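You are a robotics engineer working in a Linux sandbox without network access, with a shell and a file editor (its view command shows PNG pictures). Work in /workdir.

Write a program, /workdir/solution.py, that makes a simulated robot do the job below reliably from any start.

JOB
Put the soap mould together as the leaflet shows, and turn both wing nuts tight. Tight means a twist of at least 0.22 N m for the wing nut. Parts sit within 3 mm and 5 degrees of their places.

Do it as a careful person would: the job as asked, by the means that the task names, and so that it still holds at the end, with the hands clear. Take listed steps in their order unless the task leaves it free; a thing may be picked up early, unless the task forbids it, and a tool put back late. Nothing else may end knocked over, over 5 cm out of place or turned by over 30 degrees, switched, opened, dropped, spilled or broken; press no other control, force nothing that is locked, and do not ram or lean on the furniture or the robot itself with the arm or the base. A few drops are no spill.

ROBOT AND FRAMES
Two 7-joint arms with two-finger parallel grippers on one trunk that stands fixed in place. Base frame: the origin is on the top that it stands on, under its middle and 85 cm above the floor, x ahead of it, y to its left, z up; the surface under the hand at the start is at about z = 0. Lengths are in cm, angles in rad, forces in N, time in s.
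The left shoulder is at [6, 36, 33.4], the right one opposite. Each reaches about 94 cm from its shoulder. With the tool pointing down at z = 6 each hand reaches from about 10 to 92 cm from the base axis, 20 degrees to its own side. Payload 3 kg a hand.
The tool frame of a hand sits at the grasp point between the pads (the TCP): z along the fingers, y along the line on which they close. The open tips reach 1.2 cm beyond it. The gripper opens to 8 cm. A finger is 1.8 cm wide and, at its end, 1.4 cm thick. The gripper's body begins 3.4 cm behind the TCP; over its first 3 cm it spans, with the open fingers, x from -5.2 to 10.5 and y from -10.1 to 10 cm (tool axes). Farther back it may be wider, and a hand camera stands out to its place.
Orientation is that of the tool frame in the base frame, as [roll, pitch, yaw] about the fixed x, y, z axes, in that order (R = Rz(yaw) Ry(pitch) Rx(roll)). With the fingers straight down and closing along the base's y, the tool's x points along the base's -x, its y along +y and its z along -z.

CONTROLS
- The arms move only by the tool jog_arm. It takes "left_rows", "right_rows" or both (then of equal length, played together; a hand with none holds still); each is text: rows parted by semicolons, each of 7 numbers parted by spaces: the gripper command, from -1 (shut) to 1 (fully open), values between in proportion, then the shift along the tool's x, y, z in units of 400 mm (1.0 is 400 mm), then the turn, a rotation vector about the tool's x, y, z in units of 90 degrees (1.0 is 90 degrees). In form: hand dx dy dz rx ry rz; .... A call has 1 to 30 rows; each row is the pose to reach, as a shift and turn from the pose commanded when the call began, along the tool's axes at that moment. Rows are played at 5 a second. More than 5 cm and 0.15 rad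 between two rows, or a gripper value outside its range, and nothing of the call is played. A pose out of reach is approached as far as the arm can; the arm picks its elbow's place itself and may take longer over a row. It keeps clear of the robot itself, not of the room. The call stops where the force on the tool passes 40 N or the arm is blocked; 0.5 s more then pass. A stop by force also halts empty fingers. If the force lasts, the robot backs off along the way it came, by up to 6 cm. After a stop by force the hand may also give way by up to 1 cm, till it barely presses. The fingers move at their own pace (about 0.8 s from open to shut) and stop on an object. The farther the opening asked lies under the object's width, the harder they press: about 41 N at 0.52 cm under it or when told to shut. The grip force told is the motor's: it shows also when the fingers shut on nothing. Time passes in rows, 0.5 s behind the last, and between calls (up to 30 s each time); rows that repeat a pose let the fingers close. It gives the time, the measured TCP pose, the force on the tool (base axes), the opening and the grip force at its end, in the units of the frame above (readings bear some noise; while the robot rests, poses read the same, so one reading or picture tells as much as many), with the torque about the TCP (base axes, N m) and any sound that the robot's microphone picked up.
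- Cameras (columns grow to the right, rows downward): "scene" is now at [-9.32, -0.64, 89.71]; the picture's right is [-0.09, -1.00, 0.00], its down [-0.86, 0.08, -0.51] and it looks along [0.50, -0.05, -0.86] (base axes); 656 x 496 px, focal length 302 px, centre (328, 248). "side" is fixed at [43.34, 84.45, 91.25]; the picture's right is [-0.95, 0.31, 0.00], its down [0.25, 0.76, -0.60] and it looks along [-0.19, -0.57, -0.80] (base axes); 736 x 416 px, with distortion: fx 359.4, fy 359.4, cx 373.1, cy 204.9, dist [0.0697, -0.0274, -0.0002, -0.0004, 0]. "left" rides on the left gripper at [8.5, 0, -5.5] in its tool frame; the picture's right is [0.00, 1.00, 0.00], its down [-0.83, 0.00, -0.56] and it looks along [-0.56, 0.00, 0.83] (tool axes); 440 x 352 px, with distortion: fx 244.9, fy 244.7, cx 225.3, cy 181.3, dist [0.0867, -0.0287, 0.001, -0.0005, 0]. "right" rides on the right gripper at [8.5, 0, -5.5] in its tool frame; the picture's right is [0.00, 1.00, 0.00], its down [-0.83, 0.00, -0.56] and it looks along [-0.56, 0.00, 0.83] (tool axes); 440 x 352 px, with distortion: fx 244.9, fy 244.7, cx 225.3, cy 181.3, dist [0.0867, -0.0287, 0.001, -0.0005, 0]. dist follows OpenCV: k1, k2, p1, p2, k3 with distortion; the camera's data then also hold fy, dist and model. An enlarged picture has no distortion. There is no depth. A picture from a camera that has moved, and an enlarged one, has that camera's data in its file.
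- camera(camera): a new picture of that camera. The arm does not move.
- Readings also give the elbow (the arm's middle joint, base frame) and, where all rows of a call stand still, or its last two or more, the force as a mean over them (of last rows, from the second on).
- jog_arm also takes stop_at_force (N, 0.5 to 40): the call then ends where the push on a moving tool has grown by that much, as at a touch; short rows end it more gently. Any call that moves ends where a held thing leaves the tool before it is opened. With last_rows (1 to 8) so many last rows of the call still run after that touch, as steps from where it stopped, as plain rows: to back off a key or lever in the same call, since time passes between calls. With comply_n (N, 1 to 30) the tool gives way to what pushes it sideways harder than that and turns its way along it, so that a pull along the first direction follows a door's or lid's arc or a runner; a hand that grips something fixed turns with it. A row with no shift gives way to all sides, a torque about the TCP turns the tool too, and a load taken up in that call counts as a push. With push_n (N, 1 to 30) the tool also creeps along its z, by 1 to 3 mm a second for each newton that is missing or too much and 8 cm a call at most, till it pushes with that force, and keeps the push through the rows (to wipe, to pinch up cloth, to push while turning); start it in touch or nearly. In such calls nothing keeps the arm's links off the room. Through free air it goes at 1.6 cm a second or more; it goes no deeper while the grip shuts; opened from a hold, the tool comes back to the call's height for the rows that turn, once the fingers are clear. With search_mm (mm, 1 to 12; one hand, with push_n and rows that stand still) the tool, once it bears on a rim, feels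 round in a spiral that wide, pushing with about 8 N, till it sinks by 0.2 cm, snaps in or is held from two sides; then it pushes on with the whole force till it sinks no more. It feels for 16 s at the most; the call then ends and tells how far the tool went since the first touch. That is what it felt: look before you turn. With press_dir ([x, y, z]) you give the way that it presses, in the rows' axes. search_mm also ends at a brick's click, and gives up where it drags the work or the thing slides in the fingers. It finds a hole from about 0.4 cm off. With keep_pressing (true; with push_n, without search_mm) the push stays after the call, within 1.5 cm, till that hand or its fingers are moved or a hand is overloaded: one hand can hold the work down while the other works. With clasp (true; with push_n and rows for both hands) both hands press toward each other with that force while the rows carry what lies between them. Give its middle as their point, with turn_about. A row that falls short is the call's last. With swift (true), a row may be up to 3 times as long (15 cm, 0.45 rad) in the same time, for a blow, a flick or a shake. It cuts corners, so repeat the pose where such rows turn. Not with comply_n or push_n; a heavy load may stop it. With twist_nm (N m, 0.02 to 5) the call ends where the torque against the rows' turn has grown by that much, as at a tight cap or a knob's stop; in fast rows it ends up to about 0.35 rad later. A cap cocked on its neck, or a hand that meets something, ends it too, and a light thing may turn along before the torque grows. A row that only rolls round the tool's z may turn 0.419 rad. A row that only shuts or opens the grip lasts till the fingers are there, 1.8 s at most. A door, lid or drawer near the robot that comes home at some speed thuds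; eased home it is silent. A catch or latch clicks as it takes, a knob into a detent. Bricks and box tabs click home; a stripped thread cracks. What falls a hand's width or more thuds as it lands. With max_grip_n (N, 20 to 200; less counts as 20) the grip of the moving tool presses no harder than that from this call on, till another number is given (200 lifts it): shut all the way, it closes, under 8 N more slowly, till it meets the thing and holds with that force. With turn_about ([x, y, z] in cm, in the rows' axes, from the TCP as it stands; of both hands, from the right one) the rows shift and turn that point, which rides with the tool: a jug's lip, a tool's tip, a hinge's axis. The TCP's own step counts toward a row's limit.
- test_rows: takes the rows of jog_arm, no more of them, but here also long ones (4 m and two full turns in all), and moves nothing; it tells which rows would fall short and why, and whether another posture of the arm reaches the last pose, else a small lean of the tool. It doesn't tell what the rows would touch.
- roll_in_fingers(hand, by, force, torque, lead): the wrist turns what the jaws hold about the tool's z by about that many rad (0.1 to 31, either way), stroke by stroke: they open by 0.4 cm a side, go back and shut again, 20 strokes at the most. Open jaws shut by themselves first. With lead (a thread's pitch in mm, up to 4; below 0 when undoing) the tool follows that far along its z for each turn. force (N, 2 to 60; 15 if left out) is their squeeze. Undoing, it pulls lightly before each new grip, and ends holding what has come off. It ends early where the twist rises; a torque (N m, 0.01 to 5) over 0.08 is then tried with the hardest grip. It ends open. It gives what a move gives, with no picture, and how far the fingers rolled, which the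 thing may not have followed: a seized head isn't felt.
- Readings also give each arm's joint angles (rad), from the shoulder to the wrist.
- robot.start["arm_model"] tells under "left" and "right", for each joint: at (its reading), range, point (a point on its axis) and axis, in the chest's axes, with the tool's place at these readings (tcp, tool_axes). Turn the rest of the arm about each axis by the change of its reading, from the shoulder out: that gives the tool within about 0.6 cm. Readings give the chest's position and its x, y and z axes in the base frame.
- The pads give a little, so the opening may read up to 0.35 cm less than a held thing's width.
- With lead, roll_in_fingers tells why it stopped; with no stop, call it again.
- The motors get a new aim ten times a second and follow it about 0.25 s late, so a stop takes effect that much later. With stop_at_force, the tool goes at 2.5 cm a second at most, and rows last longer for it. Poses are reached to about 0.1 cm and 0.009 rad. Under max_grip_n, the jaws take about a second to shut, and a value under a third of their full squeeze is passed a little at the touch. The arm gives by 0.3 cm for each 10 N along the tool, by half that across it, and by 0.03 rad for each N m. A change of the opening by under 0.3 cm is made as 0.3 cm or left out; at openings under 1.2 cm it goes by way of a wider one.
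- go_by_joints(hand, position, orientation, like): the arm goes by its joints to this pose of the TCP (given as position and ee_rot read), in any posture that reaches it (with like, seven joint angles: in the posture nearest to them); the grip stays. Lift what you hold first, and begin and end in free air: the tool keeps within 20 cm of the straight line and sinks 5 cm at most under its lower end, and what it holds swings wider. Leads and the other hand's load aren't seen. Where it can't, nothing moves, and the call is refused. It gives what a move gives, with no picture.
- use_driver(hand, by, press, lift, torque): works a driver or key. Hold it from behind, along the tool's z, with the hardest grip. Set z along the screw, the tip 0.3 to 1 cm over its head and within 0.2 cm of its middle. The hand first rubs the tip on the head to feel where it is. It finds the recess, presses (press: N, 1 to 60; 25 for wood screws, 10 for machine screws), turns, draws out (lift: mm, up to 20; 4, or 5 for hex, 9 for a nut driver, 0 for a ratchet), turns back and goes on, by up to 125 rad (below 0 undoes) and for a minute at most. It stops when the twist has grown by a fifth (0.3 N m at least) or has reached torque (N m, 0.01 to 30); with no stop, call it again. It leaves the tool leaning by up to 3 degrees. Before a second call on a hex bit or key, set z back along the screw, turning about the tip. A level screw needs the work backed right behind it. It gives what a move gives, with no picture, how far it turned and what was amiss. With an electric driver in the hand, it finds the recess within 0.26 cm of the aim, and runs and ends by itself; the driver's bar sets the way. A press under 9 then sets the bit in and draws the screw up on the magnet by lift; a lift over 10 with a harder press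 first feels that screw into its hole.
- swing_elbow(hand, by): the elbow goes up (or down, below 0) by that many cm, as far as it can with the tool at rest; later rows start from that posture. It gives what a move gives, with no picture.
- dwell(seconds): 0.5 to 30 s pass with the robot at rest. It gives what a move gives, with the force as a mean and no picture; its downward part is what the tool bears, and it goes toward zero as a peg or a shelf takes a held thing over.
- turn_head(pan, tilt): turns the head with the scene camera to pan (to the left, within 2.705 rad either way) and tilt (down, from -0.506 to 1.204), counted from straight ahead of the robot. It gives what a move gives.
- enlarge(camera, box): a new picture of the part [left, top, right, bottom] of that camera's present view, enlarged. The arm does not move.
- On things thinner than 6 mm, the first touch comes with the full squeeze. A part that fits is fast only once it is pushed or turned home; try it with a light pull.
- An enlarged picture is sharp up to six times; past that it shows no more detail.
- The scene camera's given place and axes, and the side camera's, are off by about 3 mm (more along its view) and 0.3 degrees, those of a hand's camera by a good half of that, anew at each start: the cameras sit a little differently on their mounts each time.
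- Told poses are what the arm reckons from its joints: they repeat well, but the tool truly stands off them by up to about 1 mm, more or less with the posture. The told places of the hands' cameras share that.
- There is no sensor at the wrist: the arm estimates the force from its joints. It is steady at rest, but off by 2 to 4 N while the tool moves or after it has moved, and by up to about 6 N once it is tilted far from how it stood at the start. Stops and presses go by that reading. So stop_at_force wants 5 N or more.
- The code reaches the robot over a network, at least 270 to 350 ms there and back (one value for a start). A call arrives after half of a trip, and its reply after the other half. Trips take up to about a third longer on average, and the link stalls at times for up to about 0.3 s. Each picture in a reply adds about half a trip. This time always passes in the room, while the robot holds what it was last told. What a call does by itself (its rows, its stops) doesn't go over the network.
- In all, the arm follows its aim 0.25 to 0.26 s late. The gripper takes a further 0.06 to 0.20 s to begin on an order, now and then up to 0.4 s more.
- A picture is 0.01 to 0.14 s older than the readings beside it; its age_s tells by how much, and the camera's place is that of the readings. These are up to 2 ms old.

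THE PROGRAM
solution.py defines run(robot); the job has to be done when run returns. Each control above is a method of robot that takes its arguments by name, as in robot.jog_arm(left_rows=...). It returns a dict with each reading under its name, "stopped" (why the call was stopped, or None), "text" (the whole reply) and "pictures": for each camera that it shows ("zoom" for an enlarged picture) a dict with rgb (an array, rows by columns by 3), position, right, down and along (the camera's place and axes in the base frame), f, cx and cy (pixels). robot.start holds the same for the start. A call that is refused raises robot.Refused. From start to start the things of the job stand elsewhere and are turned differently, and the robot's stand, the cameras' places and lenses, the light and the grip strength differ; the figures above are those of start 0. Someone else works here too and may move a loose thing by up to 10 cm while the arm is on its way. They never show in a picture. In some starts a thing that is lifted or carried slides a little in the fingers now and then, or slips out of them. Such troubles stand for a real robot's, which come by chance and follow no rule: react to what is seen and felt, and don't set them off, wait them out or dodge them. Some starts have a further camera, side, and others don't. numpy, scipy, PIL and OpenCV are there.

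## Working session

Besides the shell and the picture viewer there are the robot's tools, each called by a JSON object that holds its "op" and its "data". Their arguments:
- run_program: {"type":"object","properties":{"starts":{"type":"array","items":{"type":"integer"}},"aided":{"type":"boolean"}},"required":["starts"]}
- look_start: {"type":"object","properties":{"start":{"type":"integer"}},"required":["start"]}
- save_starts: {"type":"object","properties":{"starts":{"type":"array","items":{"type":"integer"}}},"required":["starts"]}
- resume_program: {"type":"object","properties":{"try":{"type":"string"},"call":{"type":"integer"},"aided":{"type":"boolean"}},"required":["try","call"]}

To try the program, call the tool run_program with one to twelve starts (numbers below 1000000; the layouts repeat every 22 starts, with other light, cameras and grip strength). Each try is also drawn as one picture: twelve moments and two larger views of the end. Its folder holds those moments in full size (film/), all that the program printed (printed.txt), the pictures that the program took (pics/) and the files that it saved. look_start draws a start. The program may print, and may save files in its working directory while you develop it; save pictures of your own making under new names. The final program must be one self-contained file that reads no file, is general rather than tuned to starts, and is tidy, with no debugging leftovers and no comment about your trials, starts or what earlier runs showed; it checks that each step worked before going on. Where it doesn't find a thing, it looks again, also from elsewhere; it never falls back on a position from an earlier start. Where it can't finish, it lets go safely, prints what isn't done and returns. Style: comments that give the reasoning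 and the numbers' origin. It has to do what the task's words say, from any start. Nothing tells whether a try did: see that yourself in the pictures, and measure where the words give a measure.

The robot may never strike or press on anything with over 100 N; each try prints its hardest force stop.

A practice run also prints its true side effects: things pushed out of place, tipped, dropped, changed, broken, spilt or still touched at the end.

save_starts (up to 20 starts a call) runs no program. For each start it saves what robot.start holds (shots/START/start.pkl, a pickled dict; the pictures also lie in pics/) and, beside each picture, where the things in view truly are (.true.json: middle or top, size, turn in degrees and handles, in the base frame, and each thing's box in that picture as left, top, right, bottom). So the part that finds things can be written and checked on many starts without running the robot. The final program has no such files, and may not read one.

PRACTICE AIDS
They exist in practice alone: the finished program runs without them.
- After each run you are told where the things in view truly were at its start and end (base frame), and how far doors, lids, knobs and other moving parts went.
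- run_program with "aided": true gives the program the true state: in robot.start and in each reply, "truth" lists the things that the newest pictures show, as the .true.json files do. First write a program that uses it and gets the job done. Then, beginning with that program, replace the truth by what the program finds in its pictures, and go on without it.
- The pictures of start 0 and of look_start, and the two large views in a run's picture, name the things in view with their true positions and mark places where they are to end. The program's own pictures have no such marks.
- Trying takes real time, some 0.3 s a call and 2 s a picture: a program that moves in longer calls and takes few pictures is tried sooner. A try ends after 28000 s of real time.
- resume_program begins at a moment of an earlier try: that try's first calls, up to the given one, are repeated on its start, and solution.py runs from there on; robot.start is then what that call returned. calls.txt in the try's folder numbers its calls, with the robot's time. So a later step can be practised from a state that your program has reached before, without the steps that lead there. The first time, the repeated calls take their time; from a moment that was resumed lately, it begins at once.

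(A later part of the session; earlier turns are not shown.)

```bash
cd /workdir && cat dev/src/00_head* dev/src/10_* dev/src/20_* dev/src/25_*
```

```text
"""Puts the soap mould together as its leaflet shows, and turns both wing nuts tight.

The leaflet's order: two sides, the long divider, two ends, three cross dividers, two clamp
blocks, two wing nuts.

All is measured with the hands' cameras, by laying the edges of known shapes on those in enlarged
pictures: first the base, then each part before it is taken, in the fingers, and in its seat.
A part that no hand can bring straight in is stood up on the floor, handed to the other arm or
drawn out into the open. A check that fails raises a Setback: the hands are emptied, the part is
looked for, and the step is planned anew.
"""

import collections
import contextlib
import functools
import itertools
import random

import cv2
import numpy as np
from scipy.spatial.transform import Rotation


# ----------------------------------------------------------------------------
# Poses: 4 x 4 matrices, lengths in cm
# ----------------------------------------------------------------------------

X, Y, Z = np.eye(3)
DEG = np.pi / 180


def pose(position=(0, 0, 0), axes=np.eye(3)):
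    matrix = np.eye(4)
    matrix[:3, :3], matrix[:3, 3] = axes, position
    return matrix


def shift(x=0.0, y=0.0, z=0.0):
    return pose((x, y, z))


def turn(axis, angle=1.0):
    return pose(axes=cv2.Rodrigues(np.asarray(axis, float) * angle)[0])


def inv(matrix):
    return pose(-matrix[:3, :3].T @ matrix[:3, 3], matrix[:3, :3].T)


def carry(matrix, points):
    """The points as they lie once `matrix` has moved them."""
    return np.asarray(points, float) @ matrix[:3, :3].T + matrix[:3, 3]


def unit(vectors):
    return vectors / np.maximum(np.linalg.norm(vectors, axis=-1, keepdims=True), 1e-9)


def cross(a, b):
    """The same as np.cross, but several times as fast on small arrays."""
    return a[..., [1, 2, 0]] * b[..., [2, 0, 1]] - a[..., [2, 0, 1]] * b[..., [1, 2, 0]]


def step_of(matrix):
    """A pose as six numbers: its shift and its rotation vector."""
    return np.r_[matrix[:3, 3], Rotation.from_matrix(matrix[:3, :3]).as_rotvec()]


def from_step(step):
    return pose(step[:3], cv2.Rodrigues(np.asarray(step[3:], float))[0])


def gap(a, b):
    """Distance and angle between two poses."""
    step = step_of(inv(a) @ b)
    return np.linalg.norm(step[:3]), np.linalg.norm(step[3:])


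def between(a, b, share):
    return a @ from_step(step_of(inv(a) @ b) * share)


def lifted(matrix, height):
    return shift(z=height) @ matrix


def tool_pose(position, closing, pointing):
    """The tool with its fingers along `pointing`, closing along `closing`."""
    y, z = unit(np.asarray(closing, float)), unit(np.asarray(pointing, float))
    return pose(position, np.c_[np.cross(y, z), y, z])


def from_above(position, yaw, tilt=0.0):
    """The tool pointing down. At no yaw its camera is on the robot's side; tilt raises the camera."""
    return pose(position) @ turn(Z, yaw) @ turn(Y, np.pi + tilt)


def yaw_of(matrix):
    return np.arctan2(matrix[1, 0], matrix[0, 0])


# ----------------------------------------------------------------------------
# Shapes
# ----------------------------------------------------------------------------

def box(xs, ys, zs):
    """A box, as the matrix that maps the cube from -1 to 1 onto it."""
    low, high = np.array([sorted(xs), sorted(ys), sorted(zs)], float).T
    return pose((low + high) / 2, np.diag((high - low) / 2))


def post(x, y, radius, height):
    """Four boxes that make an eight-sided post round a cylinder."""
    arm = box((-radius, radius), (-0.42 * radius, 0.42 * radius), (0, height))
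    return [shift(x, y) @ turn(Z, k * np.pi / 4) @ arm for k in range(4)]


def clearance(moving, fixed, far=4.0):
    """For each set of boxes in `moving`, its least gap to the boxes `fixed`, at most `far`.

    Two boxes are apart by at least the widest gap along a face's normal or across
    two of their edges (the separating axis theorem).
    """
    boxes = moving.reshape(-1, 4, 4)
    gaps = np.full(len(boxes), float(far))
    for first in range(0, len(boxes), 1000):  # in lots, to spare memory
        lot = boxes[first:first + 1000]
        spans = [np.abs(each[:, :3, :3]).sum(2) for each in (lot, fixed)]
        rough = np.abs(lot[:, None, :3, 3] - fixed[:, :3, 3]) - spans[0][:, None] - spans[1]
        mine, theirs = np.nonzero((rough < far).all(2))
        a, b = (each[:, :3, :3].transpose(0, 2, 1) for each in (lot[mine], fixed[theirs]))
        across = cross(unit(a)[:, :, None], unit(b)[:, None]).reshape(-1, 9, 3) + 1e-6 * Z
        ways = unit(np.concatenate([a, b, across], 1))
        offset = (lot[mine, :3, 3] - fixed[theirs, :3, 3])[..., None]
        extent = np.abs(ways @ np.concatenate([a, b], 1).transpose(0, 2, 1)).sum(2)
        np.minimum.at(gaps, first + mine, (np.abs(ways @ offset)[..., 0] - extent).max(1))
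    return gaps.reshape(moving.shape[:-2]).min(-1)


def prism(outline, axis, low, high):
    """A convex outline drawn out along an axis, as the corners of its two ends."""
    return np.array([np.insert(np.array(outline, float), axis, end, axis=1) for end in (low, high)])


def slab(xs, ys, zs):
    return prism([(xs[0], ys[0]), (xs[1], ys[0]), (xs[1], ys[1]), (xs[0], ys[1])], 2, *zs)


def rod(radius, low, high, y=0.0):
    angles = np.arange(24) * np.pi / 12
    return prism(np.c_[radius * np.cos(angles), y + radius * np.sin(angles)], 2, low, high)


def spread(length, spacing):
    """Shares of a length, about `spacing` apart and clear of its ends."""
    count = max(1, round(length / spacing))
    return (np.arange(count) + 0.5) / count


class Shape:
    """A thing made of convex prisms, with points sown along its edges and over its faces."""

    def __init__(self, prisms, spacing, holes=(), boxes=None):
        self.prisms = prisms
        self.corners = np.concatenate([each.reshape(-1, 3) for each in prisms])
        self.low, self.high = self.corners.min(0), self.corners.max(0)
        self.middle = (self.low + self.high) / 2
        self.size = np.linalg.norm(self.high - self.low)
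        self.boxes = np.array([box(*zip(self.low, self.high))] if boxes is None else boxes)
        planes = [self._planes(each) for each in prisms]
        self.planes = np.concatenate(planes)
        self.firsts = np.cumsum([0] + [len(each) for each in planes[:-1]])

        edges = np.concatenate([self._edges(each, spacing) for each in prisms])
        points, ways, faces, smooth = edges[:, :3], edges[:, 3:6], edges[:, 6:9], edges[:, 12] > 0
        # Where prisms join flush there is no edge: the material fills half the way round, or all.
        angles = (np.arange(24)[:, None, None] + 0.5) * np.pi / 12
        ring = points + 0.02 * (np.cos(angles) * faces + np.sin(angles) * np.cross(ways, faces))
        filled = sum(self.holds(each).astype(int) for each in ring)
        keep = np.where(smooth, filled < 14, (np.abs(filled - 12) > 1) & (filled < 23))
        edges[filled > 13, 6:12] = 0  # a hollow edge is never an outline
        rims = [self._edges(each, spacing) for each in holes]
        rims = [np.c_[rim[:, :6], np.zeros((len(rim), 7))][rim[:, 12] == 0] for rim in rims]
        edges = np.concatenate([edges[keep]] + rims)
        self.points, self.ways, self.smooth = edges[:, :3], edges[:, 3:6], edges[:, 12] > 0
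        self.faces = edges[:, 6:12].reshape(-1, 2, 3)

        spots = np.concatenate([self._spots(each, plane, 2 * spacing) for each, plane in zip(prisms, planes)])
        self.spots = spots[~self.holds(spots)]

    @staticmethod
    def _planes(corners):
        """Outward normals and offsets: first of the sides, then of the two ends."""
        axis = unit(corners[1, 0] - corners[0, 0])
        normals = np.r_[unit(np.cross(np.roll(corners[0], -1, 0) - corners[0], axis)), [-axis, axis]]
        anchors = np.r_[corners[0], corners[:, 0]]
        normals *= np.sign(((anchors - corners.mean((0, 1))) * normals).sum(1))[:, None]
        return np.c_[normals, -(normals * anchors).sum(1)]

    @classmethod
    def _edges(cls, corners, spacing):
        """Rows of: point, way, the normals of the two faces, whether it only stands for a curve."""
        normals, count = cls._planes(corners)[:, :3], corners.shape[1]
        lines = [(corners[0, k], corners[1, k], k, (k - 1) % count, count > 12) for k in range(count)]
        lines += [(corners[end, k], corners[end, (k + 1) % count], k, count + end, False)
                  for k in range(count) for end in (0, 1)]
        return np.array([np.r_[a + share * (b - a), unit(b - a), normals[one], normals[other], smooth]
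                         for a, b, one, other, smooth in lines if count > 12 or np.linalg.norm(b - a) > 0.3
                         for share in spread(np.linalg.norm(b - a), spacing)])

    @staticmethod
    def _spots(corners, planes, spacing):
        """Points just off the faces."""
        count = corners.shape[1]
        spots = [end.mean(0) + share * (corner - end.mean(0)) + 0.01 * plane[:3]
                 for end, plane in zip(corners, planes[count:])
                 for corner in end[::1 + count // 8] for share in (0.3, 0.65)]
        for k in range(0, count, 1 + count // 12):
            along, up = corners[0, (k + 1) % count] - corners[0, k], corners[1, k] - corners[0, k]
            spots += [corners[0, k] + a * along + b * up + 0.01 * planes[k, :3]
                      for a in spread(np.linalg.norm(along), spacing) for b in spread(np.linalg.norm(up), spacing)]
        return np.array(spots)

    def holds(self, points):
        depth = points @ self.planes[:, :3].T + self.planes[:, 3]
        return (np.maximum.reduceat(depth, self.firsts, axis=-1) < 0).any(-1)

    def hides(self, points, eye):
        """Which points the shape hides from an eye, all in its own frame."""
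        points = points + 0.03 * unit(eye - points)
        start = points @ self.planes[:, :3].T + self.planes[:, 3]
        rate = (eye - points) @ self.planes[:, :3].T + 1e-12
        share = -start / rate
        enter = np.maximum.reduceat(np.where(rate < 0, share, 0), self.firsts, axis=-1)
        leave = np.minimum.reduceat(np.where(rate > 0, share, 1), self.firsts, axis=-1)
        return (np.maximum(enter, 0) < np.minimum(leave, 1)).any(-1)


def board(length, thickness, height, notches, upward):
    """A board standing on z = 0 along x; `notches` gives the middle and width of each."""
    depth, bevel = 2.25, 0.2
    stops = [-length / 2] + [x + side * width / 2 for x, width in notches for side in (-1, 1)] + [length / 2]
    outlines = [[(-length / 2, 0), (length / 2, 0), (length / 2, height - depth), (-length / 2, height - depth)]]
    for left, right in zip(stops[::2], stops[1::2]):
        outlines.append(
            [(left, height - depth), (right, height - depth)]
            + ([(right, height - bevel), (right - bevel, height)] if right < stops[-1] else [(right, height)])
            + ([(left + bevel, height), (left, height - bevel)] if left > stops[0] else [(left, height)]))
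    return Shape([prism([(x, z if upward else height - z) for x, z in outline], 1, -thickness / 2, thickness / 2)
                  for outline in outlines], 0.5)


# The kit, as measured in enlarged pictures. Every part stands on z = 0 as it does in the mould.
THIN, THICK = 0.52, 1.32  # widths of the notches and grooves: 0.12 over the boards
BOARD_TOP, GROOVE_FLOOR, BASE_TOP, MOULD_TOP = 0.9, 2.1, 2.7, 7.1
SIDE_X, END_Y, CELL_Y, STUD_Y = 5.8, 8.9, 4.25, 11.45
STUD_TOP, THREAD_TOP, BLOCK_TOP = 9.6, 8.7, 8.1

CELL_NOTCHES = [(-CELL_Y, THIN), (0, THIN), (CELL_Y, THIN)]
NUT_ROLL = 16 * DEG  # a lying nut rolls this far, till the tip of one wing is down
WING = np.array([(0.74, 0.25), (1.87, 0.7), (2.07, 1.9), (1.42, 2.07), (0.7, 1.23)])
SHAPES = {
    "side": board(21, 1.2, 5, [(-END_Y, THICK), *CELL_NOTCHES, (END_Y, THICK)], True),
    "long divider": board(16.3, 0.4, 5, CELL_NOTCHES, True),
    "end": board(15, 1.2, 4.4, [(-SIDE_X, THICK), (SIDE_X, THICK)], False),
    "cross divider": board(15, 0.4, 4.4, [(-SIDE_X, THICK), (0, THIN), (SIDE_X, THICK)], False),
    "clamp block": Shape([slab((-1.8, 1.8), (-1.3, 1.3), (0, 5.4)), slab((1.8, 3.1), (-1.3, 1.3), (4.4, 5.4))],
                         0.3, holes=[rod(0.39, 0, 5.4)],
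                         boxes=[box((-1.8, 1.8), (-1.3, 1.3), (0, 5.4)), box((1.8, 3.1), (-1.3, 1.3), (4.4, 5.4))]),
    "wing nut": Shape([rod(0.8, 0, 1.2), prism(WING, 1, -0.16, 0.16), prism(WING * (-1, 1), 1, -0.16, 0.16)],
                      0.17, holes=[rod(0.35, 0, 1.2)],
                      boxes=[box((-0.8, 0.8), (-0.8, 0.8), (0, 1.2)), box((-1.9, 1.9), (-0.16, 0.16), (0.4, 1.5))]
                      + [box((way * 1.15, way * 2.07), (-0.16, 0.16), (0.7, 2.07)) for way in (1, -1)]),
}


def base_shape():
    """The base with its grooves and studs. Its frame, on the table under the base's middle with
    y through the studs and x away from the robot, is the frame of the mould."""
    strips = [(-8, -SIDE_X - THICK / 2, 0), (-SIDE_X - THICK / 2, -SIDE_X + THICK / 2, 10.56),
              (-SIDE_X + THICK / 2, -THIN / 2, 0)]
    strips += [(-THIN / 2, THIN / 2, 8.21)] + [(-high, -low, groove) for low, high, groove in strips]
    prisms = [slab((-8, 8), (-13.4, 13.4), (BOARD_TOP, GROOVE_FLOOR))]
    for low, high, groove in strips:
        prisms += [slab((low, high), ys, (GROOVE_FLOOR, BASE_TOP))
                   for ys in ([(-13.4, -groove), (groove, 13.4)] if groove else [(-13.4, 13.4)])]
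    prisms += [rod(0.3, BASE_TOP, STUD_TOP, y) for y in (-STUD_Y, STUD_Y)]
    studs = [box((-0.3, 0.3), (y - 0.3, y + 0.3), (BASE_TOP, STUD_TOP)) for y in (-STUD_Y, STUD_Y)]
    return Shape(prisms, 0.6, boxes=[box((-8, 8), (-13.4, 13.4), (0, BASE_TOP))] + studs)


BASE = base_shape()


# ----------------------------------------------------------------------------
# What takes up room
# ----------------------------------------------------------------------------

# In the frame of the mould: the board that the base is cleated to, and the bars of its two racks.
BOARD = box((-16.7, 9.8), (-30.2, 27.8), (0, BOARD_TOP))
FIXTURE = np.array(
    [BOARD, box((-9.1, 9.1), (-9.2, 9.2), (0, 2.3)), box((-4.8, 4.8), (-14.5, 14.5), (0, 2.3))]
    + [box((x - 0.7, x + 0.7), (16.2, 27.2), (0, 2.4)) for x in (-9.95, 3.05)]
    + [box((x - 0.7, x + 0.7), (-29.8, -15.2), (0, 2.4)) for x in (-4.6, 1.7)])
# The slots of the racks, where the boards are kept standing.
SLOTS = [(kind, shift(x, y, 1.2)) for x, slots in (
    (-3.42, [("side", 17.73), ("long divider", 21.66), ("side", 25.58)]),
    (-1.44, [("end", -16.89), ("end", -20.19), ("cross divider", -23.11), ("cross divider", -25.81),
             ("cross divider", -28.52)])) for kind, y in slots]
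# What stands round the board, each with about 0.5 cm to spare.
SURROUNDINGS = np.array([
    box((-4.8, 7.5), (-47, -35.6), (0, 17.1)), box((-3.1, 5.7), (-47, -36.6), (0, 21.7)),  # flaker
    box((-12.5, -4), (-45, -39.4), (0, 16)), box((-7, -4), (-45, -37.5), (0, 5.5)),  # its crank and its drawer
    box((0.5, 40), (28, 75), (0, 7)), box((4, 40), (28, 75), (0, 14)),  # leaflet, leaning back
    box((7.5, 40), (28, 75), (0, 20)), box((10.5, 40), (28, 75), (0, 32)),
    box((10.9, 22), (13, 22), (0, 24.5)), box((18.5, 40), (-8, 28), (0, 26.5)),  # spray bottles
    box((11.8, 16.5), (-22, -10), (0, 5.6)),  # batteries
    box((19, 40), (-47, 28), (0, 8)), box((-25, 1), (38, 75), (0, 8)),  # trays and other small things
    box((30, 40), (-90, 90), (0, 70))])  # wall
# In the robot's frame: the table, and the mast of the head.
STAND = np.array([box((-20, 80), (-100, 100), (-9, 0)),
                  box((-6, 5.8), (-5.8, 5.8), (0, 5)), box((-16, 4), (-4.5, 4.5), (0, 100))])
OPEN_AIR = np.array([30.0, 0, 30])  # between the arms and over the board: room to turn the hand

# The hand in the tool's frame: body, cable box, camera and its stalk, wrist.
CAMERA = pose((8.5, 0, -5.5), unit(np.array([(0, 1, 0), (-0.83, 0, -0.56), (-0.56, 0, 0.83)])).T)
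HAND = [box((-2.3, 2.3), (-10.3, 10.3), (-11, -3.3)), box((-5.5, -2), (-2.1, 2.1), (-8.3, -4)),
        CAMERA @ box((-2.2, 2.2), (-1.75, 1.75), (-2.5, 0.4)), box((2, 8), (-1.5, 1.5), (-10.5, -6.5)),
        box((-3, 3), (-9.5, 9.5), (-17, -11)), box((-5, 5), (-5, 5), (-29, -11))]
# A finger, from its pad outward. Behind the pad its back slopes out by 0.75 cm for each cm.
FINGER = np.array([box((-0.9, 0.9), (0, 1.4), (-2, 1.2)), box((-1.1, 1.1), (0, 2.7), (-3.3, -2)),
                   pose((0, 1.3, -1.2), [(1, 0, 0), (0, 0.7, -0.6), (0, 0, 0.8)])])


def hand_boxes(opening):
    """The six boxes of the fingers, then those of the rest of the hand."""
    finger = shift(y=opening / 2) @ FINGER
    return np.concatenate([finger, turn(Z, np.pi) @ finger, HAND])


@functools.cache
def assembly(seats):
    """The base with boards in their seats as one shape. Each seat is a kind and six numbers."""
    return Shape(BASE.prisms + [carry(from_step(np.array(seat)), each) for kind, *seat in seats
                                for each in SHAPES[kind].prisms], 0.6)


class Part:
    """One part of the kit and where it was last known to be."""

    def __init__(self, kind, where):
        self.kind, self.shape, self.pose = kind, SHAPES[kind], where
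        self.is_board = self.shape.size > 10
        self.visited = []  # the poses it has been taken from
        self.seat = None  # its place in the mould, once it is there
        self.tight = False

    @property
    def boxes(self):
        return self.pose @ self.shape.boxes

    @property
    def middle(self):
        return carry(self.pose, self.shape.middle)


class Bench:
    """The mould's frame and the parts found so far."""

    def __init__(self):
        self.frame = None
        self.parts = []
        self.stand = STAND

    def boxes(self, without=()):
        if self.frame is None:
            # Until the base is found, keep above everything that could stand on the table.
            return np.concatenate([self.stand, [box((10, 80), (-75, 75), (0, 27))]])
        return np.concatenate([self.stand, self.frame @ np.concatenate([FIXTURE, SURROUNDINGS, BASE.boxes])]
                              + [part.boxes for part in self.parts if part not in without])

    def hiders(self, without=()):
        return [(BASE, self.frame)] + [(part.shape, part.pose) for part in self.parts if part not in without]

    def seated(self):
        return [part for part in self.parts if part.seat is not None]

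    def floor(self, points):
        """Height of the board or the table at some points."""
        inside = np.abs(carry(np.linalg.inv(self.frame @ BOARD), points)[..., :2]).max(-1) < 1
        return np.where(inside, BOARD_TOP, 0.0)

    def laid(self, shape, where):
        """A pose, raised or lowered till a thing of that shape touches the floor."""
        corners = carry(where, shape.corners)
        return lifted(where, (self.floor(corners) - corners[:, 2]).max())
```

```bash
cd /workdir && cat dev/src/30_* dev/src/35_*
```

```text
# ----------------------------------------------------------------------------
# Pictures, and fitting a shape's edges to them
# ----------------------------------------------------------------------------

CUBE = Shape([slab((-1, 1), (-1, 1), (-1, 1))], 1)
# Hue is told as log(red / green) and log(blue / green), less those of the base's wood, which takes
# out the camera's cast. For each kind: its hue in light, in shade, and the spread about that line.
HUES = {"side": ((0, 0), (0.17, -0.33), 0.04), "long divider": ((-0.22, 0.33), (-0.07, 0.11), 0.04),
        "end": ((0.13, -0.02), (0.16, -0.14), 0.04), "cross divider": ((-0.8, 0.72), (-0.5, 0.53), 0.1),
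        "clamp block": ((0.09, 0.1), (0.16, 0), 0.04), "wing nut": ((-0.24, 0.32), (-0.12, 0.22), 0.035)}


def hue(rgb):
    logs = np.log(rgb + 3)
    return logs[..., ::2] - logs[..., 1:2]


class Picture:
    """An enlarged picture of a hand's camera; these have no distortion."""

    def __init__(self, shot, mount, fingers, wood=None):
        self.told = pose(shot["position"], Rotation.from_matrix(
            np.c_[shot["right"], shot["down"], shot["along"]]).as_matrix())
        self.camera = self.told @ mount
        self.focal, self.centre = shot["f"], np.array([shot["cx"], shot["cy"]]) - 0.5
        self.rgb = cv2.GaussianBlur(np.asarray(shot["rgb"], np.float32), (0, 0), 0.7)
        self.size = np.array(self.rgb.shape[1::-1])
        self.fingers = [(CUBE, finger) for finger in fingers]
        self.wood = wood

    @property
    def eye(self):
        return self.camera[:3, 3]

    def pixels(self, local):
        """Where points given in the camera's own frame show."""
        return self.focal * local[..., :2] / np.maximum(local[..., 2:], 0.5) + self.centre

    def project(self, points):
        return self.pixels(carry(inv(self.camera), points))

    def rays(self, pixels):
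        return unit(np.insert((pixels - self.centre) / self.focal, 2, 1, axis=-1)) @ self.camera[:3, :3].T

    def scale(self, point):
        """Pixels for a cm at a point."""
        return self.focal / max(carry(inv(self.camera), point)[2], 5)

    def shows(self, pixels):
        return ((pixels > 3) & (pixels < self.size - 4)).all(-1)

    def colours(self, pixels):
        if not pixels.size:
            return np.zeros((*pixels.shape[:-1], 3))
        flat = pixels.reshape(len(pixels), -1, 2).astype(np.float32)
        found = cv2.remap(self.rgb, flat, None, cv2.INTER_LINEAR, borderMode=cv2.BORDER_REPLICATE)
        return found.reshape(*pixels.shape[:-1], 3)

    def likeness(self, kind, rgb):
        """How much some colours are like those of a kind of part (0 to 1)."""
        lit, shaded, spread_ = map(np.array, HUES[kind])
        off, way = hue(rgb) - self.wood - lit, shaded - lit
        off -= np.clip(off @ way / (way @ way), 0, 1)[..., None] * way
        return np.exp(-0.5 * (off ** 2).sum(-1) / spread_ ** 2)

    def sees(self, points, hiders):
        """Which points are in the picture and behind none of `hiders`, pairs of shape and pose."""
        seen = self.shows(self.project(points))
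        for shape, where in [*hiders, *self.fingers]:
            back = np.linalg.inv(where)
            seen[seen] = ~shape.hides(carry(back, points[seen]), carry(back, self.eye))
        return seen

    def edges_of(self, shape, where, hiders):
        """The shape's edge points that show, and the direction across each in the picture."""
        facing = (shape.faces * (carry(inv(where), self.eye) - shape.points)[:, None]).sum(2) > 0
        index = np.flatnonzero(~shape.smooth | (facing[:, 0] != facing[:, 1]))
        index = index[self.sees(carry(where, shape.points[index]), [(shape, where), *hiders])]
        points = shape.points[index]
        along = unit(self.project(carry(where, points + 0.01 * shape.ways[index])) - self.project(carry(where, points)))
        return points, along[:, ::-1] * (-1, 1)

    def find_edges(self, pixels, across, reach):
        """How far across from each pixel the likeliest edge lies, and how clear it is (0 to 1)."""
        steps = np.arange(-np.ceil(reach) - 2, np.ceil(reach) + 3)
        aside = np.array([-2, 0, 2])[:, None, None] * (across[:, ::-1] * (-1, 1))[:, None, None]
        profile = self.colours(pixels[:, None, None] + aside + steps[:, None] * across[:, None, None]).mean(1)
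        # Contrast counts against the brightness, so that edges in shade weigh the same.
        slope = np.linalg.norm(profile[:, 2:] - profile[:, :-2], axis=2) / (profile.mean((1, 2))[:, None] + 25)
        before, peak, after = slope[:, :-2], slope[:, 1:-1], slope[:, 2:]
        offset = steps[2:-2] + np.clip(0.5 * (after - before) / np.maximum(2 * peak - before - after, 1e-6), -1, 1)
        clear = np.where((peak >= before) & (peak > after), np.clip((peak - 0.04) / (peak + 0.04), 0, 1), 0)
        best = np.arange(len(pixels)), (clear / (1 + (1.5 * offset / reach) ** 2)).argmax(1)
        return offset[best], clear[best]


def fit_edges(shape, pictures, seen_from, slack, hiders=(), reach=0.3):
    """Finds the values that lay a shape's edges on those in the pictures.

    `seen_from(values)` gives the shape's pose in each camera's frame; `slack` is how far each value
    may be expected to lie from zero, and `reach` how many cm the edges may be off at first.
    """
    slack = np.asarray(slack, float)
    values = np.zeros(len(slack))
    for narrow in (1, 0.6, 0.35, 0.2, 0.1):
        matches = []
        for picture, local in zip(pictures, seen_from(values)):
            where = picture.camera @ local
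            scale = picture.scale(carry(where, shape.middle))
            points, across = picture.edges_of(shape, where, hiders)
            pixels, span = picture.pixels(carry(local, points)), max(2.0, narrow * reach * scale)
            offset, clear = picture.find_edges(pixels, across, span)
            # Neighbours on an edge err together: a picture counts for 30 points at most.
            trust = clear / (0.4 + 0.01 * scale) ** 2 * min(1, 30 / max(len(points), 1))
            matches.append((points, across, (pixels * across).sum(1) + offset, trust, np.full(len(points), span / 3)))

        def misses(values):
            return np.concatenate([
                (picture.pixels(carry(local, points)) * across).sum(1) - found
                for picture, local, (points, across, found, _, _) in zip(pictures, seen_from(values), matches)])

        trust, tolerance = (np.concatenate([match[k] for match in matches]) for k in (3, 4))
        for loosen in (3, 1.5, 1):
            miss = misses(values)
            slopes = np.array([misses(values + 1e-4 * step) - miss for step in np.eye(len(values))]) / 1e-4
            weighted = slopes * trust / (1 + (miss / (loosen * tolerance)) ** 2)
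            values = values - np.linalg.solve(weighted @ slopes.T + np.diag(slack ** -2),
                                              weighted @ miss + values / slack ** 2)
    return values


def fit_pose(shape, guess, pictures, slack, hiders=(), reach=0.3, axes=np.eye(3)):
    """The pose near `guess` that fits the pictures, and how well they support it (0 to 1).

    `slack` is how far the guess may be off, along and about `axes`.
    """
    pivot = pose(carry(guess, shape.middle), axes)

    def placed(values):
        return pivot @ from_step(values[:6]) @ inv(pivot) @ guess

    # The arm stands up to 1 mm off, differently from one place to the next. The newest picture
    # rules, as the hand acts from there; the older ones may shift a little.
    def seen_from(values):
        shifts = np.r_[values[6:], 0, 0].reshape(-1, 2)
        return [shift(*moved) @ inv(picture.camera) @ placed(values) for picture, moved in zip(pictures, shifts)]

    values = fit_edges(shape, pictures, seen_from, [*slack] + [0.06] * (2 * len(pictures) - 2), hiders, reach)
    support = np.concatenate([edge_support(shape, picture.camera @ local, picture, hiders)
                              for picture, local in zip(pictures, seen_from(values))])
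    return placed(values), support.sum() / max(len(support), 20)


def edge_support(shape, where, picture, hiders=()):
    """For each of a shape's edge points in view, how well an edge of the picture lies on it (0 to 1)."""
    points, across = picture.edges_of(shape, where, hiders)
    near = 1 + 0.04 * picture.scale(carry(where, shape.middle))
    offset, clear = picture.find_edges(picture.project(carry(where, points)), across, near)
    return clear * np.clip(2 - 2 * np.abs(offset) / near, 0, 1)


# ----------------------------------------------------------------------------
# Searching a picture for a shape
# ----------------------------------------------------------------------------

def directions(count):
    """Unit vectors spread evenly over the sphere (a golden spiral)."""
    z, angle = 1 - (2 * np.arange(count) + 1) / count, np.arange(count) * np.pi * (3 - np.sqrt(5))
    return np.c_[np.sqrt(1 - z * z) * np.cos(angle), np.sqrt(1 - z * z) * np.sin(angle), z]


VIEWS = directions(300)


@functools.cache
def templates(shape):
    """For each of VIEWS, points that show from there: 24 on edges that run lengthwise,
    24 on the other edges and 16 on faces."""
    def some(which, count):
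        return np.flatnonzero(which)[np.linspace(0, which.sum() - 1, count).astype(int)]

    edges, spots = [], []
    for eye in shape.middle + 40 * VIEWS:
        facing = (shape.faces * (eye - shape.points)[:, None]).sum(2) > 0
        shown = (~shape.smooth | (facing[:, 0] != facing[:, 1])) & ~shape.hides(shape.points, eye)
        lengthwise = np.abs(shape.ways[:, 0]) > 0.8
        edges.append(np.r_[some(shown & lengthwise, 24), some(shown & ~lengthwise, 24)])
        spots.append(some(~shape.hides(shape.spots, eye), 16))
    return np.array(edges), np.array(spots)


class Sweep:
    """A picture made ready for sliding one shape over it."""

    def __init__(self, picture, kind, point, reach, bench):
        self.picture, self.shape = picture, SHAPES.get(kind, BASE)
        likeness = picture.likeness(kind, picture.rgb) if kind in HUES else np.ones(picture.rgb.shape[:2])
        # Parts that are known already account for the edges and colours where they show.
        unknown = np.ones(picture.rgb.shape[:2], np.float32)
        for each in itertools.chain(*(part.boxes for part in bench.parts)):
            corners = picture.project(carry(each, CUBE.corners))
            cv2.fillConvexPoly(unknown, cv2.convexHull(np.int32(corners.round())), 0.2)
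        # Coarse enough to forgive the steps between turns: 50 px for a nut, 115 for a side.
        self.shrink = min(1, (30 / self.shape.size + 4) / picture.scale(point))
        rgb, likeness, unknown = (cv2.resize(each, None, fx=self.shrink, fy=self.shrink, interpolation=cv2.INTER_AREA)
                                  for each in (picture.rgb, likeness, unknown))
        # For 8 directions, how clear an edge lies across each within a pixel of every place.
        dx, dy = (cv2.Sobel(rgb, cv2.CV_32F, *order) / 4 for order in ((1, 0), (0, 1)))
        slopes = np.array([np.linalg.norm(np.cos(angle) * dx + np.sin(angle) * dy, axis=2)
                           for angle in np.arange(8) * np.pi / 8]) / (cv2.blur(rgb.mean(2), (5, 5)) + 25)
        slopes = np.maximum(0, slopes - 1.5 * np.roll(slopes, 4, 0) - 0.03)
        layers = [cv2.GaussianBlur(cv2.dilate(slope / (slope + 0.08), np.ones((3, 3))), (0, 0), 0.8)
                  for slope in slopes]
        self.half = int(reach * self.shrink * picture.scale(point)) + 1
        self.width = 2 * self.half + 1
        layers = np.uint8(255 * np.array(layers + [likeness]) * cv2.erode(unknown, np.ones((3, 3))))
        layers = np.pad(layers, [(0, 0)] + [(self.width,) * 2] * 2)
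        self.windows = np.lib.stride_tricks.sliding_window_view(layers, (self.width,) * 2, (1, 2))

    def slide(self, turns, point):
        """For each turn, the best score within reach of a point, and the ray to the shape's middle there."""
        picture, shape = self.picture, self.shape
        if len(turns) > 500:  # in lots, to spare memory
            return tuple(map(np.concatenate, zip(self.slide(turns[:500], point), self.slide(turns[500:], point))))

        def pixels(points):
            turned = point + (points - shape.middle) @ turns.transpose(0, 2, 1)
            return (picture.project(turned) + 0.5) * self.shrink - 0.5

        def means(layers, places):
            corners = places.round().astype(int) + self.width - self.half
            columns, rows = np.clip(corners, 0, np.array(self.windows.shape[2:0:-1]) - 1).T
            total = sum(self.windows[index].astype(np.uint16) for index in zip(layers.T, rows, columns))
            return total / (255 * len(rows))

        edges, spots = (each[((picture.eye - point) @ turns @ VIEWS.T).argmax(1)] for each in templates(shape))
        places = pixels(shape.points[edges])
        along = pixels(shape.points[edges] + 0.01 * shape.ways[edges]) - places
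        layers = (np.arctan2(along[..., 1], along[..., 0]) * 8 / np.pi + 4).round().astype(int) % 8
        # Long straight lines are everywhere: the ends and notches have to show as well.
        outline = np.sqrt(means(layers[:, :24], places[:, :24]) * means(layers[:, 24:], places[:, 24:]))
        colour = means(np.full(spots.shape, 8), pixels(shape.spots[spots]))
        scores = (outline * (0.3 + 0.7 * np.sqrt(colour))).reshape(len(turns), -1)
        moves = np.c_[np.divmod(scores.argmax(1), self.width)][:, ::-1] - self.half
        return scores.max(1), picture.rays(picture.project(point) + moves / self.shrink)


def turns_of(kind, ups):
    """The ways for a part to lie with one of `ups`, in its own frame, upward.

    The yaws lie so close that none of its points is over 0.4 cm off the nearest.
    """
    if kind != "clamp block":
        ups = ups[ups[:, 1] >= 0]  # the others look the same after half a turn
    count = 72 if SHAPES[kind].size > 10 else 24
    level = Rotation.from_euler("zy", np.c_[-np.arctan2(ups[:, 1], ups[:, 0]), -np.arccos(ups[:, 2])]).as_matrix()
    yaws = Rotation.from_euler("z", np.arange(count)[:, None] * 2 * np.pi / count).as_matrix()
    return (yaws[:, None] @ level).reshape(-1, 3, 3)


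def likely_turns(kind, resting):
    """The turns in which a part rests on a level top, or else those in which it may lean as well."""
    ups = np.r_[np.eye(3), -np.eye(3)] if resting else np.r_[np.eye(3), -np.eye(3), directions(200)]
    return turns_of(kind, ups[np.abs(ups[:, 0]) < 0.4] if SHAPES[kind].size > 10 else ups)


def sightings(kind, picture, bench):
    """Poses in which a wide picture may show a part that is not yet known, and their scores, the best first."""
    shape, turns = SHAPES[kind], likely_turns(kind, resting=True)
    rises = -((shape.corners - shape.middle) @ turns[:, 2].T).min(0)
    sweep = Sweep(picture, kind, np.array([30, 0, 2]), 3.5, bench)
    tops = np.concatenate([bench.frame @ [BOARD, BASE.boxes[0]]]
                          + [part.boxes for part in bench.parts if part.seat is not None])
    solids = np.concatenate([bench.stand, bench.frame @ SURROUNDINGS, tops] + [part.boxes for part in bench.parts])
    found = []
    for x, y in itertools.product(np.arange(6, 60, 6), np.arange(-54, 55, 6)):
        # It may lie on the table, on the board or on what stands of the mould.
        below = tops[clearance(tops[:, None], box((x - 3, x + 3), (y - 3, y + 3), (0, 9))[None]) < 0]
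        for floor in {0, *np.round(below[:, 2, 3] + np.abs(below[:, 2, :3]).sum(1), 1)}:
            point = np.array([x, y, floor + 1.2])
            if picture.shows(picture.project(point)):
                scores, rays = sweep.slide(turns, point)
                best = scores.argmax()
                middle = picture.eye + rays[best] * (floor + rises[best] - picture.eye[2]) / rays[best, 2]
                where = pose(middle, turns[best]) @ pose(-shape.middle)
                if clearance(where @ shape.boxes, solids) > -1:
                    found.append((scores[best], where, middle))
    found.sort(key=lambda each: -each[0])
    found = [(score, where) for k, (score, where, middle) in enumerate(found)
             if all(np.linalg.norm((middle - better)[:2]) > 2 for _, _, better in found[:k])]
    fits = [(score, *verify(kind, where, [picture], bench.hiders())) for score, where in found[:10]]
    return sorted(((where, np.sqrt(score * support)) for score, where, support in fits), key=lambda fit: -fit[1])


def colour_support(kind, where, pictures, hiders):
    """How much the faces of a part that would show there have its colour (0 to 1)."""
    spots = carry(where, SHAPES[kind].spots)
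    likeness = np.concatenate([picture.likeness(kind, picture.colours(picture.project(
        spots[picture.sees(spots, [(SHAPES[kind], where), *hiders])]))) for picture in pictures])
    return likeness.sum() / max(len(likeness), 5)


def verify(kind, guess, pictures, hiders, slack=(0.4, 0.4, 0.4, 0.1, 0.1, 0.1), reach=0.5, axes=np.eye(3)):
    """Fits a part to the pictures from a guess; tells how well its edges and colour agree, if it has room there."""
    where, support = fit_pose(SHAPES[kind], guess, pictures, slack, hiders, reach, axes)
    spots = carry(where, SHAPES[kind].spots)
    buried = sum(shape.holds(carry(inv(place), spots)).mean() for shape, place in hiders)  # in other things
    return where, support * min(1, 0.4 + 2 * colour_support(kind, where, pictures, hiders)) * (buried < 0.25)


def recognise(kind, pictures, point, bench):
    """The pose near a point that best fits close pictures from different sides, and how well."""
    shape, turns, hiders = SHAPES[kind], likely_turns(kind, resting=False), bench.hiders()
    scores, rays = map(np.array, zip(*[Sweep(picture, kind, point, 2.5, bench).slide(turns, point)
                                       for picture in pictures]))
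    # The middle lies where the rays of the pictures come nearest to each other.
    square = np.eye(3) - rays[..., :, None] * rays[..., None, :]
    eyes = np.array([picture.eye for picture in pictures])[:, None, :, None]
    middles = np.linalg.solve(square.sum(0) + 0.01 * np.eye(3), (square @ eyes).sum(0) + 0.01 * point[:, None])
    sunk = -((shape.corners - shape.middle) @ turns[:, 2].T).min(0) - middles[:, 2, 0]
    score = scores.mean(0) - 0.1 * (np.linalg.norm(square @ (middles - eyes), axis=(2, 3)).max(0) + np.maximum(0, sunk))
    fits = []
    for _ in range(8):
        best = score.argmax()
        guess = pose(middles[best, :, 0], turns[best]) @ pose(-shape.middle)
        fits.append(verify(kind, guess, pictures, hiders))
        score[(turns * turns[best]).sum((1, 2)) > 1 + 2 * np.cos(12 * DEG)] = -1

    def evidence(fit):
        """Counts the edges that show: seen from above, a board's plain edge would pass for its notched one."""
        return (fit[1] - 0.35) * sum(len(picture.edges_of(shape, fit[0], hiders)[0]) for picture in pictures) ** 0.7

    best = max(fits, key=evidence)[0] @ pose(shape.middle)
    fits += [verify(kind, best @ turn(axis, np.pi) @ pose(-shape.middle), pictures, hiders) for axis in (X, Y)]
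    return max(fits, key=evidence)


def find_base(picture):
    """The mould's frame as one picture from high above tells it, and how well that fits."""
    turns = Rotation.from_euler("z", np.arange(-45, 46, 3)[:, None] * DEG).as_matrix()
    point = picture.eye * (1, 1, 0) + BASE.middle
    scores, rays = Sweep(picture, "base", point, 22, Bench()).slide(turns, point)
    ray = rays[scores.argmax()]
    guess = pose(picture.eye + ray * (point - picture.eye)[2] / ray[2], turns[scores.argmax()]) @ pose(-BASE.middle)
    return fit_pose(BASE, guess, [picture], (1, 1, 0.05, 0.001, 0.001, 0.05), reach=1)


def wood_hue(picture, frame):
    """The hue of the base's top, between its grooves."""
    spots = list(itertools.product((-7.2, -3, 3, 7.2), range(-10, 11, 2), [BASE_TOP]))
    return np.median(hue(picture.colours(picture.project(carry(frame, spots)))), 0)


def fit_base(guess, pictures, hiders):
    """The mould's frame, and the camera's mount, from pictures taken with the hand turned differently."""
    def frame(values):
        return guess @ shift(*values[:3]) @ turn(Z, values[3])

    def seen_from(values):
        shifts = values[10:].reshape(-1, 3)
        return [shift(*moved) @ inv(picture.told @ from_step(values[4:10])) @ frame(values)
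                for picture, moved in zip(pictures, shifts)]

    # The board lies flat on the table. The mount may be 2 mm and 0.2 degrees off, the arm 0.5 mm.
    slack = [1, 1, 0.05, 0.02] + [0.25] * 3 + [0.004] * 3 + [0.04] * (3 * len(pictures))
    values = fit_edges(BASE, pictures, seen_from, slack, hiders, reach=0.7)
    return frame(values), from_step(values[4:10])
```

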